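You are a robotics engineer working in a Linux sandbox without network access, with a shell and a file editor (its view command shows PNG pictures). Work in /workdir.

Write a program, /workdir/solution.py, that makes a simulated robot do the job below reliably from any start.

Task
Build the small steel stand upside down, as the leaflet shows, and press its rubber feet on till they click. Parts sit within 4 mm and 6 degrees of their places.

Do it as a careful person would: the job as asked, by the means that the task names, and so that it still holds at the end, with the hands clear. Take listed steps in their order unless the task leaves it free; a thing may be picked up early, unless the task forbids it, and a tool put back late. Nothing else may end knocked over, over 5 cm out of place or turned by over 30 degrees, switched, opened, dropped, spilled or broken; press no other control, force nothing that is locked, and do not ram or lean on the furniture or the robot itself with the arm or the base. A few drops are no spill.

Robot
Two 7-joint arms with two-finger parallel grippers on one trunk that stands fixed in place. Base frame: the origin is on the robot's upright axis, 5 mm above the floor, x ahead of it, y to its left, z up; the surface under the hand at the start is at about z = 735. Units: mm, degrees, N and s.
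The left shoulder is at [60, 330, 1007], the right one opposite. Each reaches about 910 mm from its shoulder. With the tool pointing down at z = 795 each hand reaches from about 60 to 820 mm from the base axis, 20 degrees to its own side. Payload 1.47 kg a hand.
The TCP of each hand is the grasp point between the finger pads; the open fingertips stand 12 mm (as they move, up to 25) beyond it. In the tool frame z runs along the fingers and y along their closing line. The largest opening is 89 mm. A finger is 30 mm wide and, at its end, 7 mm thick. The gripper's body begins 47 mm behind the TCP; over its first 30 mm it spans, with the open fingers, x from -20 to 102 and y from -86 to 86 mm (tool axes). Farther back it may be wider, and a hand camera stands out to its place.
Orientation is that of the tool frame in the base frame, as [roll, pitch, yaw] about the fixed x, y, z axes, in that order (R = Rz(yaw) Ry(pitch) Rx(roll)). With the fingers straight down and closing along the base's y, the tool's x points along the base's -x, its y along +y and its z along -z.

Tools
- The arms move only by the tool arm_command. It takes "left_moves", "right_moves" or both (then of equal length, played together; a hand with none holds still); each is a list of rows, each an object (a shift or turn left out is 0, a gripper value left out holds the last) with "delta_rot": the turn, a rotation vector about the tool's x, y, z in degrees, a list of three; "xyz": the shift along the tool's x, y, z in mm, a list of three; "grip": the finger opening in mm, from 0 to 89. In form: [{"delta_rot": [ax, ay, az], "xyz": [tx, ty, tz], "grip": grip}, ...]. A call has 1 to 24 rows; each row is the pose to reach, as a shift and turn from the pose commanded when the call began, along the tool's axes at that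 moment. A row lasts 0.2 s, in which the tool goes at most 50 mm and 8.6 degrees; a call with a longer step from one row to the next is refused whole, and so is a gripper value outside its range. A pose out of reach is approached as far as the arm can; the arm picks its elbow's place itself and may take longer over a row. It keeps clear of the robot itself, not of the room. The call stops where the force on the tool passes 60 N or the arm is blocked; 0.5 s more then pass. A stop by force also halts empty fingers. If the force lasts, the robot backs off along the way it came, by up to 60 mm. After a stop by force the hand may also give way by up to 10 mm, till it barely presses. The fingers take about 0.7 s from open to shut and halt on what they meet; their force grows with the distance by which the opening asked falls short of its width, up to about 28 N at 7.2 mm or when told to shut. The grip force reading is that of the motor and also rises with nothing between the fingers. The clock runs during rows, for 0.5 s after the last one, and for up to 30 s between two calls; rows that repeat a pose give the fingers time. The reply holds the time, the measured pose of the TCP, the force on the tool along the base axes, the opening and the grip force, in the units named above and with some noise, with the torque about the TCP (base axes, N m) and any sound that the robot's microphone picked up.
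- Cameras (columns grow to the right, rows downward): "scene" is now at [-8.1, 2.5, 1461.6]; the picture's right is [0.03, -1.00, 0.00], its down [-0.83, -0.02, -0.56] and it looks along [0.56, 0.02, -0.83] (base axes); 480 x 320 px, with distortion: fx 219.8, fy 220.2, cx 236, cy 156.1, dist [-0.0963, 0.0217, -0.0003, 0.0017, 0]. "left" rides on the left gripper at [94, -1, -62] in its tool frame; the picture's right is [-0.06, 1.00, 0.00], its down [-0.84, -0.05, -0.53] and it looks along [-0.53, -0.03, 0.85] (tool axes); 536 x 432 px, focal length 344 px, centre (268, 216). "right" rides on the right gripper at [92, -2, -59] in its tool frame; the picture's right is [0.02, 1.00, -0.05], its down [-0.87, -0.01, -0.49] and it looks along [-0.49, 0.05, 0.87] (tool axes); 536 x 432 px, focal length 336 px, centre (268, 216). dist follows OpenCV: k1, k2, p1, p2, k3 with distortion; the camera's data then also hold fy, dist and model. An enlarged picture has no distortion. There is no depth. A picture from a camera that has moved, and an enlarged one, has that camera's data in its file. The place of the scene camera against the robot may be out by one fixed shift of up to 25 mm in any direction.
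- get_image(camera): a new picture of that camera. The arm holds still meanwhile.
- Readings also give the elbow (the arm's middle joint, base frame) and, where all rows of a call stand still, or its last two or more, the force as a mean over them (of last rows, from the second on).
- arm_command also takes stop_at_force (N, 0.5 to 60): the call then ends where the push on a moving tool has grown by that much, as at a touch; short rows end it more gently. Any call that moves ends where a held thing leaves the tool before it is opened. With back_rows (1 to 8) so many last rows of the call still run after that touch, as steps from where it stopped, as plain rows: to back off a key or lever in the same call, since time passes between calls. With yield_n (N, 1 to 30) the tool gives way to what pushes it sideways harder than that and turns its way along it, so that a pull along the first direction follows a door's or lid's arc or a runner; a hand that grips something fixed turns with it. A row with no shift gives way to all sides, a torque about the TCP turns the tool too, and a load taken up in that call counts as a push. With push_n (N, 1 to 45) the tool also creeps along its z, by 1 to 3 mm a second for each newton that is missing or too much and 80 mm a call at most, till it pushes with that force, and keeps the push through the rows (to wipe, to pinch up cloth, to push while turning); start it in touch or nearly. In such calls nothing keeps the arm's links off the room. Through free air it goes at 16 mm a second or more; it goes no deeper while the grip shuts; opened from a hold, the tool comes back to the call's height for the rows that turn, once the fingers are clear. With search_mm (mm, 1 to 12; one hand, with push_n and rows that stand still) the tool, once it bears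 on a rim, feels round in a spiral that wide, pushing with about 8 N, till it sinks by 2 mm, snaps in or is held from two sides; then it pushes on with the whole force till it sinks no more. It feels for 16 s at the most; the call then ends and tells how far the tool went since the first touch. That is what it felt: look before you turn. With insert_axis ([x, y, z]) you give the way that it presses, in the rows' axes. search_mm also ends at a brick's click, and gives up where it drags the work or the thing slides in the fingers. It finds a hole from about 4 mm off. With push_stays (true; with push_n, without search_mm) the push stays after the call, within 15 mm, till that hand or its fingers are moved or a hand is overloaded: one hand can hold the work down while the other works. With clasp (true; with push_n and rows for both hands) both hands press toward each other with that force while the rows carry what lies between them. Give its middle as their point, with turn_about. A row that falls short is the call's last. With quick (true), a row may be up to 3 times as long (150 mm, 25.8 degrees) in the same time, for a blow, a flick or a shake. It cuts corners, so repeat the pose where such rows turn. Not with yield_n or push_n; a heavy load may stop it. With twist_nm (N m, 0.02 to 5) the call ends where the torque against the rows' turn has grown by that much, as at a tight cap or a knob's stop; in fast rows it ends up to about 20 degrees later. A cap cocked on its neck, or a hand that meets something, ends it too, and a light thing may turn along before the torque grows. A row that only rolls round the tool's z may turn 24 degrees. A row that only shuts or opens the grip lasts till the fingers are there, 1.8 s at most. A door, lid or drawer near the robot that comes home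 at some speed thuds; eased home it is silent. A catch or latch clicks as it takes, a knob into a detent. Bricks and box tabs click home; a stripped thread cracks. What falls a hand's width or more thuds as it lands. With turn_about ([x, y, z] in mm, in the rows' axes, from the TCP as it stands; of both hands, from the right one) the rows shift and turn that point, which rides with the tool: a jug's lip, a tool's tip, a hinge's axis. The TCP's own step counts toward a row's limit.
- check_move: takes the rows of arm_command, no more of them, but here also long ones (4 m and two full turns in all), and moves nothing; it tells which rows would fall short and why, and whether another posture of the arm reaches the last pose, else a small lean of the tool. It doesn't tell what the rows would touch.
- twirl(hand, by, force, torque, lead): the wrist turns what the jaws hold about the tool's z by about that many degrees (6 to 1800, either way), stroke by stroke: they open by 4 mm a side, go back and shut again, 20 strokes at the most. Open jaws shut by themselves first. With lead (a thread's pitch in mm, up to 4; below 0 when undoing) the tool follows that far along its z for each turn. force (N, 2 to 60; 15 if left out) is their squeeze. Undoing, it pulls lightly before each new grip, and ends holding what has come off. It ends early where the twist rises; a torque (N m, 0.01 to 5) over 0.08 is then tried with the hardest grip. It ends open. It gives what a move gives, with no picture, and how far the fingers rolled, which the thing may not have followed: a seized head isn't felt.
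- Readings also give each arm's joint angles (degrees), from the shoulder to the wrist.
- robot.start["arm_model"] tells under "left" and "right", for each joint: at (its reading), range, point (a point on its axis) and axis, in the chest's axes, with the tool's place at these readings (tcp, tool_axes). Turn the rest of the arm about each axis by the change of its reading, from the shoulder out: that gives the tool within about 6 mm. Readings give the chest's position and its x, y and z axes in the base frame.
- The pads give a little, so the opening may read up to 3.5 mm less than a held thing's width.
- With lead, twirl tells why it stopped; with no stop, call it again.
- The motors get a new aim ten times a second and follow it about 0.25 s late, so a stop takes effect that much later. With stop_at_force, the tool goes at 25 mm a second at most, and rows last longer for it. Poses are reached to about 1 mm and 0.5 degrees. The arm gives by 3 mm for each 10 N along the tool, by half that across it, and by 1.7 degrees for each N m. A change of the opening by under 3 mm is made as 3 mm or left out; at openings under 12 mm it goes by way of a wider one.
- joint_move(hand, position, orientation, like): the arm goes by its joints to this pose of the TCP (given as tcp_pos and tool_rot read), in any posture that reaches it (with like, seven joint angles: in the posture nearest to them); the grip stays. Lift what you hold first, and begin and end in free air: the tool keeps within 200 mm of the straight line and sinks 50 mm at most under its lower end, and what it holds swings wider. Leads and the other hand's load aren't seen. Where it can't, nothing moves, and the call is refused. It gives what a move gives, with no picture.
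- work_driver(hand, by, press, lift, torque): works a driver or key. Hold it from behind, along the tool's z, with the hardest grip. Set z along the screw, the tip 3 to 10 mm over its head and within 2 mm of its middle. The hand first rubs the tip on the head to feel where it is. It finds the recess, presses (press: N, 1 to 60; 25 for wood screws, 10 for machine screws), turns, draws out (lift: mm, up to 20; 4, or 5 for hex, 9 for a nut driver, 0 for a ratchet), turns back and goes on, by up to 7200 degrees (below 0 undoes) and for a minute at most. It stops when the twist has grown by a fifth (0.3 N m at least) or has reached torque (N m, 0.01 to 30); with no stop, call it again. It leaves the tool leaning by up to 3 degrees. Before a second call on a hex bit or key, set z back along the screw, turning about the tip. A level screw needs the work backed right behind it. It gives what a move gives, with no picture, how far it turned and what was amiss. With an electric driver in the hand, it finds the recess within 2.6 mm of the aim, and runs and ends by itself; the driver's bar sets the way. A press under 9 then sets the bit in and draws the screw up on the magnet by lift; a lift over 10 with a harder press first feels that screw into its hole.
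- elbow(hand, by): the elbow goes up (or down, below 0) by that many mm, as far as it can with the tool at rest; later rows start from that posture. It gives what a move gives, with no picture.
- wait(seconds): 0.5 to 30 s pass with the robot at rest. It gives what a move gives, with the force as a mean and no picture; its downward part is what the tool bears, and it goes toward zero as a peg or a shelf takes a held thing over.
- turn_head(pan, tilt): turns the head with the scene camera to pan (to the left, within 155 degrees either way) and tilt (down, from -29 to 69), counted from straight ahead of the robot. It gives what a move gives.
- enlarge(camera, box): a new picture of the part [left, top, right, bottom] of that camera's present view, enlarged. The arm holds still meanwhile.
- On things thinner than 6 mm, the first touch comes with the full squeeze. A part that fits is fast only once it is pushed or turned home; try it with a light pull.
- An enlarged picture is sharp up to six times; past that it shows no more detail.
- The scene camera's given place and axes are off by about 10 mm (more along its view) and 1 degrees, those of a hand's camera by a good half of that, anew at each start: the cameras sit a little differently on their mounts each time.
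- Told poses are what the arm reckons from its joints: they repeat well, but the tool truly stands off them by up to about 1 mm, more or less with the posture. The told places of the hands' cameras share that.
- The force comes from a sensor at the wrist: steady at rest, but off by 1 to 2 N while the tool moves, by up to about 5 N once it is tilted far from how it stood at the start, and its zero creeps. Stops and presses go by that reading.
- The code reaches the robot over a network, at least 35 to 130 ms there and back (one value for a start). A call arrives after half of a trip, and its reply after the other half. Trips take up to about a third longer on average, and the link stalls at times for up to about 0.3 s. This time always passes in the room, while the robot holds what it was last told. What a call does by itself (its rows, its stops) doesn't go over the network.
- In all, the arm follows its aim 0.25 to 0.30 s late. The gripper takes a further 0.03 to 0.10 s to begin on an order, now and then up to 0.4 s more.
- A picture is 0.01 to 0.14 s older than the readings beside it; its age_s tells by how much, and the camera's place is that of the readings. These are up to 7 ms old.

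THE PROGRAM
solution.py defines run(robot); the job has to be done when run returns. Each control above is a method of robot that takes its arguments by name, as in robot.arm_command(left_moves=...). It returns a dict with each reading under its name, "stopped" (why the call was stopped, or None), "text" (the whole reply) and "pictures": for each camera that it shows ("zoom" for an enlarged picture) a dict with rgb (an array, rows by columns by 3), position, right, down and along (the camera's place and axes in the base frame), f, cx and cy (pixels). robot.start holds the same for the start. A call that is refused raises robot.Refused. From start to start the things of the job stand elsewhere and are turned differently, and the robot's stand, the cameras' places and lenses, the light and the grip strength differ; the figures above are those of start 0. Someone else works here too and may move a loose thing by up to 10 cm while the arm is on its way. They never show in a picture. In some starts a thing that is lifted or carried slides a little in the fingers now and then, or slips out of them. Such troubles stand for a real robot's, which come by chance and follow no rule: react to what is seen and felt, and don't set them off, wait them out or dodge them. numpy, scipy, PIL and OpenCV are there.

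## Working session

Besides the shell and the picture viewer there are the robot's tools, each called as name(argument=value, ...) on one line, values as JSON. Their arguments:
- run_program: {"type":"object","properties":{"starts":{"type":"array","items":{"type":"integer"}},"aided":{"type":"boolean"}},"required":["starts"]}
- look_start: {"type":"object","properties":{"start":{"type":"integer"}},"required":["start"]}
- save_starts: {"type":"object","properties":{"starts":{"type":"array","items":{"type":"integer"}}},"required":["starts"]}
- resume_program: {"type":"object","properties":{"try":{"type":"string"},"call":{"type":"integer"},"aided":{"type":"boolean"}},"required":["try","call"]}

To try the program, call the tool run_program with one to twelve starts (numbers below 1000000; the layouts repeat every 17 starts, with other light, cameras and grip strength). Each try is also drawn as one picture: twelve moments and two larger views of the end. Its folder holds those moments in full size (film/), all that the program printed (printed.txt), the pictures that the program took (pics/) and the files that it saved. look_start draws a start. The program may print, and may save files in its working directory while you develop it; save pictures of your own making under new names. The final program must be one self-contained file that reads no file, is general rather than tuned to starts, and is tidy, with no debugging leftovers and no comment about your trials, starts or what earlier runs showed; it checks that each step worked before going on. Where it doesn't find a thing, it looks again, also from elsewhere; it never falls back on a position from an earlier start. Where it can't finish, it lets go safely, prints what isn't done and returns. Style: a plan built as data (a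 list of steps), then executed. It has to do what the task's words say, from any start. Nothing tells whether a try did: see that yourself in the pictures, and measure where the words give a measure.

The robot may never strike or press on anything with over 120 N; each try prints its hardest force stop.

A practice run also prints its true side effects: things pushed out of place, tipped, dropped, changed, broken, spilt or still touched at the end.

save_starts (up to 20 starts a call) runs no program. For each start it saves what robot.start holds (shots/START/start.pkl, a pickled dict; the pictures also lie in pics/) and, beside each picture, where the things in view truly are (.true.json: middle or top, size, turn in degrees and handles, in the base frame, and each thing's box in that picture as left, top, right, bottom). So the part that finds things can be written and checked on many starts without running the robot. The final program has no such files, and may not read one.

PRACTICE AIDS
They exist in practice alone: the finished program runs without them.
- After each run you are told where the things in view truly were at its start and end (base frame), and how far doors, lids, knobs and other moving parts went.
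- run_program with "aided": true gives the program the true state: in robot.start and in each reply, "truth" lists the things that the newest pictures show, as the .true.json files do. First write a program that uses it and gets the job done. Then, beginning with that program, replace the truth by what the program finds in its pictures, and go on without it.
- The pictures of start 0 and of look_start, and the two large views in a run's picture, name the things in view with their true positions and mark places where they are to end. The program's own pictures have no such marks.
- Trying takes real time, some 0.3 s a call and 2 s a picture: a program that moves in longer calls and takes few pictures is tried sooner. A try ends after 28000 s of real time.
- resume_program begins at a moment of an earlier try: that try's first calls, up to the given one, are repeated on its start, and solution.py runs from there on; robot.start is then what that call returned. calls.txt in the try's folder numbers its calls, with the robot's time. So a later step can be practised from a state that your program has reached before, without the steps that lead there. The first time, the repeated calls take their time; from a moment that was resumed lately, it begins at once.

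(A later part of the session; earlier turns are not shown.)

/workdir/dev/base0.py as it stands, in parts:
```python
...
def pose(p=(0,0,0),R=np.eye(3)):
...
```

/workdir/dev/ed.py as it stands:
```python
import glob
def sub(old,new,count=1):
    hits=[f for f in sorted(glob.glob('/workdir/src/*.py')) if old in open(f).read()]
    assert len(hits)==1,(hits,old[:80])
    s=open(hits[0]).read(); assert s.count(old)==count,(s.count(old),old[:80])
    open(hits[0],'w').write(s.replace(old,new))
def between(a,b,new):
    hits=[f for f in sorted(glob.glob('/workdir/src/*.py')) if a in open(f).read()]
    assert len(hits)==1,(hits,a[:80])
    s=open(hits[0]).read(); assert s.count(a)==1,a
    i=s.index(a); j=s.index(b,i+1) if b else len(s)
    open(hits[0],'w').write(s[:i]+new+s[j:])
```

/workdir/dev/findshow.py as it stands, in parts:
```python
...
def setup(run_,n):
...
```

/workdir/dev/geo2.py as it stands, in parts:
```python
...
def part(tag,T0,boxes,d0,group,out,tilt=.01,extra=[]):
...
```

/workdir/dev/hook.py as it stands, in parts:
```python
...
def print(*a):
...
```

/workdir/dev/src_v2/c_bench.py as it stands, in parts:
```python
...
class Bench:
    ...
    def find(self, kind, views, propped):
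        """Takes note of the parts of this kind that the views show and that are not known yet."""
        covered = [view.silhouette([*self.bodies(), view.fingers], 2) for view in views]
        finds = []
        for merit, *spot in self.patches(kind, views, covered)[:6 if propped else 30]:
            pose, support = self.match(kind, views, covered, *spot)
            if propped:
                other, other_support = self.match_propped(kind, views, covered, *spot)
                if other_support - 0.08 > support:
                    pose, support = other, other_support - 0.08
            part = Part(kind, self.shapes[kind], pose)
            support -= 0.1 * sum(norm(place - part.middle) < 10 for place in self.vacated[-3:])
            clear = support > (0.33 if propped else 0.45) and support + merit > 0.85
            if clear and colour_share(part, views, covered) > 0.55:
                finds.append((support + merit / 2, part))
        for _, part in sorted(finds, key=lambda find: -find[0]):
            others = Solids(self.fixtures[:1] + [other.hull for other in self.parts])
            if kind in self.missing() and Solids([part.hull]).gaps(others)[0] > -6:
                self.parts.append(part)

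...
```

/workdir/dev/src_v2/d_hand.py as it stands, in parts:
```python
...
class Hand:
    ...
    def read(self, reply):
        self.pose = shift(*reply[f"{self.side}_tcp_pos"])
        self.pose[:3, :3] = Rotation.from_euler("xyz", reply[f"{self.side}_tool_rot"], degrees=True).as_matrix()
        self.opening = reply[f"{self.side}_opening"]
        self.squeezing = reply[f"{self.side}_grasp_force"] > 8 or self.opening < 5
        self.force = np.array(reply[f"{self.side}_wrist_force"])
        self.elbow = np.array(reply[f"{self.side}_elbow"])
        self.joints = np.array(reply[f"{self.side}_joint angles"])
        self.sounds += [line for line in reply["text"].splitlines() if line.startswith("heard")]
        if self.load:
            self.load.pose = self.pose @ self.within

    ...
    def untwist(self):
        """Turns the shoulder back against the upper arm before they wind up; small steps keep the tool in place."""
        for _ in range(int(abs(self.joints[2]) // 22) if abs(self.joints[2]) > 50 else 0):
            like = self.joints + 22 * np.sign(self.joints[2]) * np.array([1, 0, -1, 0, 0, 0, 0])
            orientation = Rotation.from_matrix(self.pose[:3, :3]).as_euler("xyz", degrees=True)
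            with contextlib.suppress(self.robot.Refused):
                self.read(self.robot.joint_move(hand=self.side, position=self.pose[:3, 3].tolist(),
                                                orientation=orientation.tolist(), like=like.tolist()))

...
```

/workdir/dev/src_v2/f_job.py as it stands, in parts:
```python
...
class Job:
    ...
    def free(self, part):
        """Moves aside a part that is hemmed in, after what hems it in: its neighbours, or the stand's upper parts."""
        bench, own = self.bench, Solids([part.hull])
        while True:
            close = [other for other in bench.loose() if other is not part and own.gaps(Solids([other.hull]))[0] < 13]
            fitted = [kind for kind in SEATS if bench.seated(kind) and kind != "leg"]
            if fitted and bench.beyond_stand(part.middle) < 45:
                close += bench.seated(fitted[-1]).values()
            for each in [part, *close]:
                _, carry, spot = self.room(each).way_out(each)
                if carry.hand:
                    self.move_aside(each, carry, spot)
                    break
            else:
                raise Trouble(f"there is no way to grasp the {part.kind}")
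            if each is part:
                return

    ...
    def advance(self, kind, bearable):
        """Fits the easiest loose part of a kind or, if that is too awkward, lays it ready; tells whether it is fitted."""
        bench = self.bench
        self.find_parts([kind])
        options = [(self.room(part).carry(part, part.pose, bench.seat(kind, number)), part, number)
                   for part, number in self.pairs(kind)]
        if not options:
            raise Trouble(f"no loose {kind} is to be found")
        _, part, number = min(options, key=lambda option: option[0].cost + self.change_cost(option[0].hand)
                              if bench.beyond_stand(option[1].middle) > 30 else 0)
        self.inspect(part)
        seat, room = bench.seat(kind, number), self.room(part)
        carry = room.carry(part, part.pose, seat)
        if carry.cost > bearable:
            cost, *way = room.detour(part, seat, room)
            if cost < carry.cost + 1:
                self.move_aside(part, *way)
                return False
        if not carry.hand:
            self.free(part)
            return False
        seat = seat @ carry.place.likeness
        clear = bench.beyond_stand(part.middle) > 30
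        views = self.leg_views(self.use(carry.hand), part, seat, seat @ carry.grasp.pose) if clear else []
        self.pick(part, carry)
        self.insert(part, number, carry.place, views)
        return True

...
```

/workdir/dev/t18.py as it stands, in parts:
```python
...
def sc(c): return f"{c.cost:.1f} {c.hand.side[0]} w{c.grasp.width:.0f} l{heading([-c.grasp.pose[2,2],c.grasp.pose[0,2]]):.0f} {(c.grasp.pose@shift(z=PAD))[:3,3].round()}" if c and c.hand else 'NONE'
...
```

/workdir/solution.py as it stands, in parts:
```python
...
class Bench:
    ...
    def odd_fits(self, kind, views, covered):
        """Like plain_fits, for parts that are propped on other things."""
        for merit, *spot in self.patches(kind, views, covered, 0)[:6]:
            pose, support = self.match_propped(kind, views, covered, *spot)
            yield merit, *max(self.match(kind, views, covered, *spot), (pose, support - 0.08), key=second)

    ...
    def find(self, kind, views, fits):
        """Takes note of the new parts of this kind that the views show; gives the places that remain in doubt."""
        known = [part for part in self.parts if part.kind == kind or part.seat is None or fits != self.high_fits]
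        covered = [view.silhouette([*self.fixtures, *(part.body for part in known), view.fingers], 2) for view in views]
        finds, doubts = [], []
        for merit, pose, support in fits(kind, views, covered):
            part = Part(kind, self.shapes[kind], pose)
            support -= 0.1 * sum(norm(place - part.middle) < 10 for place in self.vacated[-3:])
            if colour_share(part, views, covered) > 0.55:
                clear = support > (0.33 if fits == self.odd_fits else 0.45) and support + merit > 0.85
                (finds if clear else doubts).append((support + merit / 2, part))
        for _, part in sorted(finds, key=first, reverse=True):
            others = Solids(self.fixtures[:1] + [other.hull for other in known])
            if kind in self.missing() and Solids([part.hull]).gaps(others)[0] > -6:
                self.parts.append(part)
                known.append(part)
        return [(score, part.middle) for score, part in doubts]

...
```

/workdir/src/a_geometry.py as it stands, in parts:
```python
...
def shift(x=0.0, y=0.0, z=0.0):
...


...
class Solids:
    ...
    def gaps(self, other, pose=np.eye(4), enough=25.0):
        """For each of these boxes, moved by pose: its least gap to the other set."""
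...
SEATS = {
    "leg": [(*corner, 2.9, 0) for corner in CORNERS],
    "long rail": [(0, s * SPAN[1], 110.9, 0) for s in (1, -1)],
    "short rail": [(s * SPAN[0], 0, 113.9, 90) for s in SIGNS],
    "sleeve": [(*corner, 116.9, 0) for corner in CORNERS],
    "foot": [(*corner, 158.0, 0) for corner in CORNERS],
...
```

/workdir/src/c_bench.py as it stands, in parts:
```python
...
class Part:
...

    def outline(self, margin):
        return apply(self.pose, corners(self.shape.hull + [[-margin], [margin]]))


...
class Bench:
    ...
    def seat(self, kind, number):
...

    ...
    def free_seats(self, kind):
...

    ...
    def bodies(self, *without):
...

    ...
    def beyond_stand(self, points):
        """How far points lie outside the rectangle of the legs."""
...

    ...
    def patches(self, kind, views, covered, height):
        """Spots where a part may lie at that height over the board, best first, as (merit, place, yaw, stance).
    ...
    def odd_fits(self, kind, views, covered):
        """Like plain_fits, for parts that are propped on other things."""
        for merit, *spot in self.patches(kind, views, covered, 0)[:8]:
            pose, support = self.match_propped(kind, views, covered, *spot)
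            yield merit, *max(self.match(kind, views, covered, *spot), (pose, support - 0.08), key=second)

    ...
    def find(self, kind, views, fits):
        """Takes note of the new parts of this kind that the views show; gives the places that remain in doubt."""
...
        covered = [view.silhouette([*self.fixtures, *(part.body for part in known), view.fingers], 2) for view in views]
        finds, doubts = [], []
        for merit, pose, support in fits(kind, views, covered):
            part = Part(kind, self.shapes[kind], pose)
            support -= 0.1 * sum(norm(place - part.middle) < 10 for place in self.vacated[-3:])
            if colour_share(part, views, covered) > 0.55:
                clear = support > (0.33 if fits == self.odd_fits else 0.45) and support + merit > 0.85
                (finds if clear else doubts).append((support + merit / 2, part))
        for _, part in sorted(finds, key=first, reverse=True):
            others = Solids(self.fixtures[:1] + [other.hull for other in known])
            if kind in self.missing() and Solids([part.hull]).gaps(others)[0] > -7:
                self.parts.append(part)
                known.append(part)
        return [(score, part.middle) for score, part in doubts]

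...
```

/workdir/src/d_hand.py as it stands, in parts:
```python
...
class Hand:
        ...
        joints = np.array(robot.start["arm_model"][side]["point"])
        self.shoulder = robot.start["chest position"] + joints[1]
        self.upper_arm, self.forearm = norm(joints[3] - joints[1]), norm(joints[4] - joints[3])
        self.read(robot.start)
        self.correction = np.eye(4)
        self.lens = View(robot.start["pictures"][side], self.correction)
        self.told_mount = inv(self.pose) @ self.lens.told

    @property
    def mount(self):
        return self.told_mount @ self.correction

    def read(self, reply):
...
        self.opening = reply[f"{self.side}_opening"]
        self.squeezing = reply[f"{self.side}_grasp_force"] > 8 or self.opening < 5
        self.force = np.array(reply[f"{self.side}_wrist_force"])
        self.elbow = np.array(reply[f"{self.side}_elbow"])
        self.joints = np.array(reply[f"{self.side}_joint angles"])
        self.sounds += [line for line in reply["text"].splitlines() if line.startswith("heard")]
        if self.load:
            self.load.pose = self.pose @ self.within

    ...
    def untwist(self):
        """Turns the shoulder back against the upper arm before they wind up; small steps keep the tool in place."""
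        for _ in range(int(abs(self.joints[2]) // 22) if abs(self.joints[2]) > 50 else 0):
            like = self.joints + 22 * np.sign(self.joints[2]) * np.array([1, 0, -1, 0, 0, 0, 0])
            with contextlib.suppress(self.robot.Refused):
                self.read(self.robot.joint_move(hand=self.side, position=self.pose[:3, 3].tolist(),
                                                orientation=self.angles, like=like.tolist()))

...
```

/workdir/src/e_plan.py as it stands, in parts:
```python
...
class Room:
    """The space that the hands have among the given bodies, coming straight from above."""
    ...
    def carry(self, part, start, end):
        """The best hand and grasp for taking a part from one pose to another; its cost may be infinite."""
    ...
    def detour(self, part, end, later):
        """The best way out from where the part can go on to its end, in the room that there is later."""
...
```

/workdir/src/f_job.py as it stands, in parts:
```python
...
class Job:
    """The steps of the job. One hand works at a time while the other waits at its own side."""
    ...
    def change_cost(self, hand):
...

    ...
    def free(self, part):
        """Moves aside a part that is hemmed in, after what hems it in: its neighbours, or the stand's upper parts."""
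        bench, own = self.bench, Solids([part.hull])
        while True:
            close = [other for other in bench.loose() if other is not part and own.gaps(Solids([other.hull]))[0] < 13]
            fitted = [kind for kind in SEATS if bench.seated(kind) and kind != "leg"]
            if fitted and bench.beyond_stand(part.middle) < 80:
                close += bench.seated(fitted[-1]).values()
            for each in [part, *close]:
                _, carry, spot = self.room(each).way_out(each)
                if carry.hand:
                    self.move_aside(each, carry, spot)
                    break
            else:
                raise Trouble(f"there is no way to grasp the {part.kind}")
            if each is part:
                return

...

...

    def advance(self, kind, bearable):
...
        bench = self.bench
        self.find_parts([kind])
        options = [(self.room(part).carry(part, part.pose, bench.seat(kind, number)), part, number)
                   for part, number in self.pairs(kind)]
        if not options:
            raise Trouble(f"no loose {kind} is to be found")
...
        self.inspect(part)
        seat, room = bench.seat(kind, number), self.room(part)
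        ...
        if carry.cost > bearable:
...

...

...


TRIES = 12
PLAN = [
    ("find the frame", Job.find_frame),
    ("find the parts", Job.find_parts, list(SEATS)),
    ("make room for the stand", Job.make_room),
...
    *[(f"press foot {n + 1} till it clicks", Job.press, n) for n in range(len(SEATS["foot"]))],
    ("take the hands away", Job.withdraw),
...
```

View /tmp/m.png

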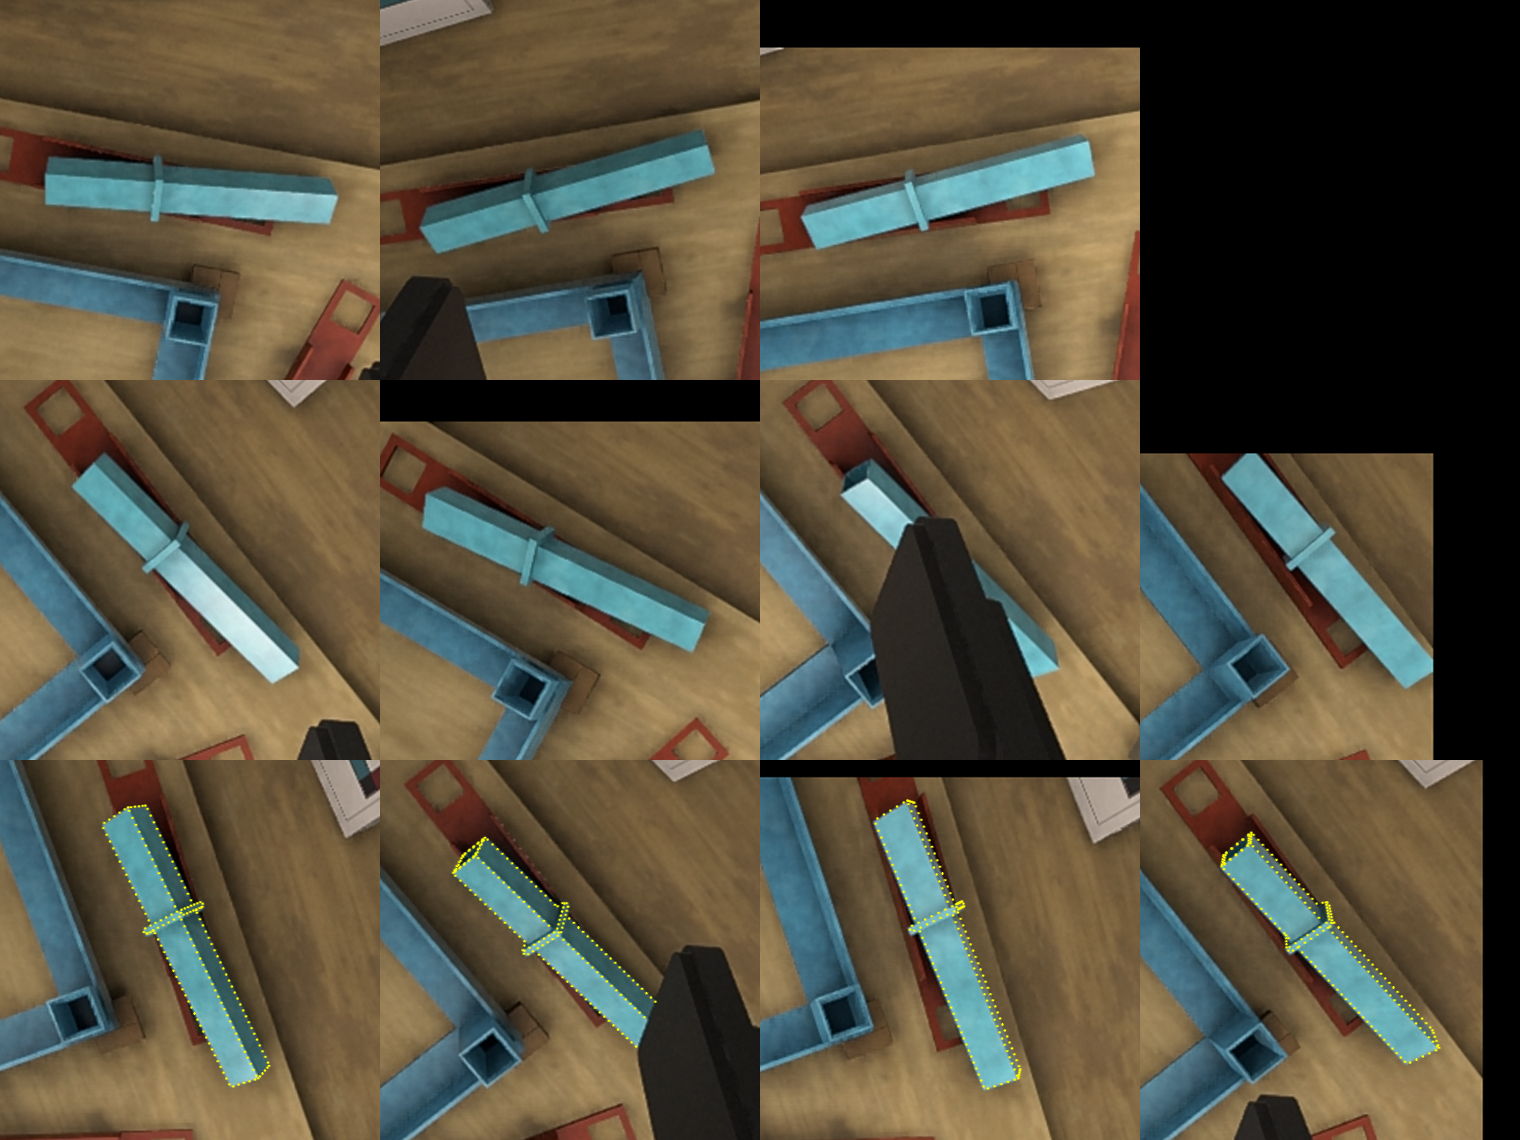

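```bash
cd /workdir && python3 - <<'E'
exec(open('dev/ed.py').read())
sub('''        known = [part for part in self.parts if part.kind == kind or part.seat is None or fits != self.high_fits]
''','''        known = [part for part in self.parts if fits == self.plain_fits or part.kind == kind or not part.can_bear]
''')
sub('''    def outline(self, margin):''','''    @property
    def can_bear(self):
        """Whether a fallen part may come to lie on this one."""
        return self.seat is not None or self.shape.radius > 50

    def outline(self, margin):''')
sub('''gaps(others)[0] > -6:''','''gaps(others)[0] > -7:''')
sub('''self.patches(kind, views, covered, 0)[:6]:''','''self.patches(kind, views, covered, 0)[:8]:''')
sub('''        _, part, number = min(options, key=lambda option: option[0].cost + self.change_cost(option[0].hand)
                              if bench.beyond_stand(option[1].middle) > 30 else 0)
''','''        _, part, number = min(options, key=lambda option: self.rank(*option[:2]))
''')
sub('''    def advance(self, kind, bearable):
        """Fits the easiest loose part of a kind or, if that is too awkward, lays it ready; tells whether it is fitted."""
''','''    def rank(self, carry, part):
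        """Parts in the stand go first, then those that it is about to hem in, then the easiest."""
        urgency = np.interp(self.bench.beyond_stand(part.middle), (20, 40, 110), (30, 6, 0))
        return min(carry.cost, 20) + self.change_cost(carry.hand) - urgency

    def advance(self, kind, bearable):
        """Fits the next loose part of a kind or, if that is too awkward, lays it ready; tells whether it is fitted."""
''')
sub('''bench.beyond_stand(part.middle) < 45:''','''bench.beyond_stand(part.middle) < 80:''')
sub('''    ("make room for the stand", Job.make_room),
    *[(f"fit {kind} {n + 1}", Job.fit, kind, n + 1) for kind, seats in SEATS.items() for n in range(len(seats))],
''','''    ("make room for the stand", Job.make_room),
    *fitting("leg"),
    ("make room for the rails", Job.make_room),
    *fitting("long rail"),
    *fitting("short rail"),
    *fitting("sleeve"),
    *fitting("foot"),
''')
sub('''TRIES = 12
''','''def fitting(kind):
    return [(f"fit {kind} {count}", Job.fit, kind, count) for count in range(1, len(SEATS[kind]) + 1)]


TRIES = 12
''')
sub('''            orientation = Rotation.from_matrix(self.pose[:3, :3]).as_euler("xyz", degrees=True)
''','')
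sub('''                                                orientation=orientation.tolist(), like''','''                                                orientation=self.angles, like''')
sub('''        self.pose = shift(*reply[f"{self.side}_tcp_pos"])
        self.pose[:3, :3] = Rotation.from_euler("xyz", reply[f"{self.side}_tool_rot"], degrees=True).as_matrix()
''','''        self.pose, self.angles = shift(*reply[f"{self.side}_tcp_pos"]), list(reply[f"{self.side}_tool_rot"])
        self.pose[:3, :3] = Rotation.from_euler("xyz", self.angles, degrees=True).as_matrix()
''')
E
cat > dev/t21.py <<'E'
from t18 import *
run_=sys.argv[1]
for n in map(int,sys.argv[2:]):
    B,kind,V=setup(run_,n);k=len(B.parts)
    for h in H: h.ceiling,h.beyond_board=B.ceiling,B.beyond_board
    for fits in B.plain_fits,B.odd_fits,B.high_fits:
        t=time.time();d=B.find(kind,V,fits);print(n,fits.__name__,[(p.middle,p.pose[2,:3]) for p in B.parts[k:]],[(round(float(s),2),m.round()) for s,m in d][:3],round(time.time()-t))
        if len(B.parts)>k: break
    for p in B.parts[k:]:
        R=Room(B,B.bodies(p),H);S=B.seat(kind,B.free_seats(kind)[0]);d=R.detour(p,S,R);print(sc(R.carry(p,p.pose,S)),d[0],sc(d[1]))
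E
cd dev; python3 t21.py 026_start73 19 22
```

```text
19 plain_fits [] [] 1
19 odd_fits [(array([ 701.7 , -218.73,  769.77]), array([-0.87, -0.49,  0.07]))] [] 10
3.9 r w20 l60 [-12.   0. 147.] 4.746079369482352 4.4 r w20 l60 [-12.   0. 147.]
22 plain_fits [] [] 1
22 odd_fits [(array([ 701.59, -218.27,  769.06]), array([-0.87, -0.5 ,  0.07]))] [(0.45, array([567., 154., 761.])), (0.51, array([598., 152., 761.])), (0.48, array([571.,  54., 820.]))] 32
4.1 r w20 l60 [-12.   0. 147.] 4.872801896786189 4.5 r w20 l60 [-12.   0. 147.]
```

```bash
cd /workdir && ls && wc -l src/* && cat mk.sh mki.sh && cat dev/inject.py && cat dev/hook.py
```

```text
__pycache__
dev
mk.sh
mki.sh
mont.py
pics
runs
shots
solution.py
src
start0
  225 src/a_geometry.py
  295 src/b_view.py
  266 src/c_bench.py
  281 src/d_hand.py
  183 src/e_plan.py
  528 src/f_job.py
 1778 total
#!/bin/sh
# ./mk.sh N : dev build that stops after N troubles; ./mk.sh : clean build
cd /workdir
if [ -n "$1" ]; then (cat src/[a-y]_*.py dev/hook.py; echo "MAXTROUBLE=$1") > solution.py; else cat src/[a-y]_*.py > solution.py; fi
python3 -m py_compile solution.py && (python3 -m pyflakes solution.py 2>/dev/null | head)
#!/bin/sh
cd /workdir; ./mk.sh $1; cat dev/inject.py >> solution.py; [ -n "$2" ] && echo "PDROP=dict(zip(SEATS,$2))" >> solution.py; python3 -m py_compile solution.py
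# ---- dev only: lets go of parts in mid-carry, to exercise the recovery
RNG=[None]; DROP=[None]; DROPS={}
_pick=Job.pick
def _p(self,part,carry):
    _pick(self,part,carry)
    RNG[0]=RNG[0] or np.random.default_rng(int(abs(self.bench.frame[0,3])*100))
    DROP[0]=None
    if RNG[0].random()<PDROP[part.kind] and DROPS.get(part.kind,0)<2: DROP[0]=RNG[0].random()
Job.pick=_p
_go=Hand.go
def _g(self,target,stride=40.0,high=False):
    if high and self.load and DROP[0] is not None:
        path=[self.lifted(p) for p in self.path(target,stride)][:23]; k=int(DROP[0]*len(path)); DROP[0]=None
        DROPS[self.load.kind]=DROPS.get(self.load.kind,0)+1
        steps=[inv(self.pose)@p for p in path[:k+2]]
        rows=[{"xyz":s[:3,3].tolist(),"delta_rot":turn_of(s).tolist()} for s in steps]; rows[k]['grip']=self.opening+12
        self.command(rows); self.grip(0); trace('INJECTED',self.load.kind,self.load.middle)
        raise Trouble('test drop')
    return _go(self,target,stride,high)
Hand.go=_g
PDROP={'leg':0.3,'long rail':0.6,'short rail':0.6,'sleeve':0.4,'foot':0.4}

# ---- dev hooks
import pickle, time, traceback, builtins
np.set_printoptions(precision=2, suppress=True, linewidth=200)
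LOG=[]; TAG=['']; TRACE=open('trace.txt','w'); FITS=[]; CALLS=[0]; JOB=[]; T0=time.time(); TROUBLES=[0]
def trace(*a): builtins.print(*a,file=TRACE,flush=True)
def print(*a):
    trace('!!',*a); builtins.print(' '.join(map(str,a))[:130]); TROUBLES[0]+=1
    if TROUBLES[0]>MAXTROUBLE: raise SystemError('too many troubles')
def pp(T): return f"{T[:3,3].round(1)} z{T[:3,2].round(3)} yaw {heading(T[:,0]):.1f}"
_vinit=View.__init__
def _v(self,picture,correction,fingers=None,load=()):
    _vinit(self,picture,correction,fingers,load); self.n=len(LOG); CALLS[0]+=fingers is not None
    LOG.append(dict(picture=dict(picture,rgb=None),correction=correction,fingers=fingers,load=load,tag=TAG[-1])); trace('    pic',self.n,'f',picture['f'])
View.__init__=_v
_read=Hand.read
def _r(self,reply):
    _read(self,reply); w,tw,b,r=self.posture(self.pose); CALLS[0]+=reply['t']>0
    trace(f"    {self.side[0]} #{CALLS[0]} t={reply['t']}",self.pose[:3,3],'tilt',swing(self.pose)[0][:2].round(1),'yaw',round(swing(self.pose)[1],1),'q',np.round(reply[self.side+'_joint angles']).astype(int),f'd{norm(w-self.shoulder):.0f} ey{self.elbow[1]:.0f}','F',self.force,'o',self.opening,[l[:90] for l in reply['text'].splitlines() if not l.startswith(('left','right','chest','head','t:','stops so','hardest'))] or '')
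Hand.read=_r
def wrap(cls,name,show=lambda *a:'',after=None):
    f=getattr(cls,name)
    def g(self,*a,**k):
        TAG.append(name); trace('>',name,show(self,*a),f'(real {time.time()-T0:.0f})')
        try: out=f(self,*a,**k)
        except Trouble as e: trace('< trouble',name,e); raise
        finally: TAG.pop()
        if after: trace('<',name,after(self,out,*a))
        return out
    setattr(cls,name,g)
    for i,s in enumerate(PLAN):
        if s[1] is f: PLAN[i]=(s[0],g,*s[2:])
def sc(c): return f"cost {c.cost:.1f} {c.hand.side} w{c.grasp.width:.0f} lean {heading([-c.grasp.pose[2,2],c.grasp.pose[0,2]]):.0f} {c.grasp.pose[:3,3].round()} open {c.pick.opening}/{c.place.opening}"
wrap(Job,'__init__',after=lambda j,o,*a:JOB.append(j))
wrap(Job,'find_frame',after=lambda j,o:f"{pp(j.bench.frame)} s {j.bench.scale:.4f} "+' '.join(f"{h.correction[:3,3]}{turn_of(h.correction)}" for h in j.hands))
wrap(Job,'fit',lambda j,*a:a)
wrap(Job,'make_room');wrap(Job,'free');wrap(Job,'recover');wrap(Job,'press',lambda j,n:n);wrap(Job,'set_down',lambda j,s,*a:pp(s))
wrap(Job,'inspect',lambda j,p:f"{p.kind} {p.middle}",lambda j,o,p:f"{p.middle} {pp(p.pose)}")
wrap(Job,'pick',lambda j,p,c:f"{p.kind} {sc(c)}")
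wrap(Job,'insert',lambda j,p,n,s,v:f"{p.kind} {n}",lambda j,o,p,n,s,v:f"{p.kind} {n} off {p.middle-apply(j.bench.seat(p.kind,n),p.shape.middle)} tilt {angle(p.pose[:3,2],UP):.1f}")
wrap(Job,'thread',after=lambda j,o,*a:f"{j.hand.load.kind} {o}")
wrap(Job,'find_mouths',after=lambda j,o,seat,holes,v:' '.join(f"{m[:3,3]-h}" for m,h in zip(o,apply(seat,holes))))
wrap(Hand,'line_up',after=lambda h,o,t,p:(apply(h.pose,p)-apply(t,p)).round(2).tolist())
wrap(Hand,'feel',after=lambda h,o,t,*a:f"{o} {h.pose[:3,3]-t[:3,3]} {turn_of(h.pose@inv(t))}")
wrap(Bench,'find',lambda b,k,v,pr:(FITS.append(dict(find=k,views=[x.n for x in v],parts=[(p.kind,p.pose,p.seat) for p in b.parts])),k,len(FITS)-1)[1:],lambda b,o,k,v,pr:f'{k} {pr.__name__} '+' '.join(f"{p.middle.round()}t{angle(p.pose[:3,2],UP):.0f}" for p in b.loose(k)))
wrap(Room,'way_up',after=lambda r,o,*a:o)
wrap(Bench,'forget',lambda b,p:f"{p.kind} {p.middle}")
_bf=best_fit
def best_fit(shape,pose,views,leeway,reach,bodies=(),axes=None,**k):
    out=_bf(shape,pose,views,leeway,reach,bodies,axes,**k);A=shift(*apply(pose,shape.middle)) if axes is None else axes;d=inv(A)@out[0]@inv(pose)@A
    kind='tips' if JOB[0].bench is None else ([k for k,s in JOB[0].bench.shapes.items() if shape is not JOB[0].bench.leg_end and np.array_equal(s.boxes,shape.boxes)]+['leg_end'])[0]
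    FITS.append(dict(kind=kind,pose=pose,views=[v.n for v in views],leeway=leeway,reach=reach,bodies=bodies,axes=axes,out=out,tag=TAG[-1],held=isinstance(shape,HeldShape)))
    trace(f'  FIT {len(FITS)-1} {TAG[-1]} {kind} sup {out[1]:.2f} d',d[:3,3],turn_of(d),'pics',FITS[-1]['views']);return out
_run=run
def run(robot):
    try: _run(robot)
    except SystemError: pass
    except Exception: trace(traceback.format_exc()); builtins.print(traceback.format_exc()[-400:])
    finally:
        b=JOB[0].bench;pickle.dump(dict(log=LOG,fits=FITS,F=b and b.frame,s=b and b.scale),open('log.pkl','wb'))
```

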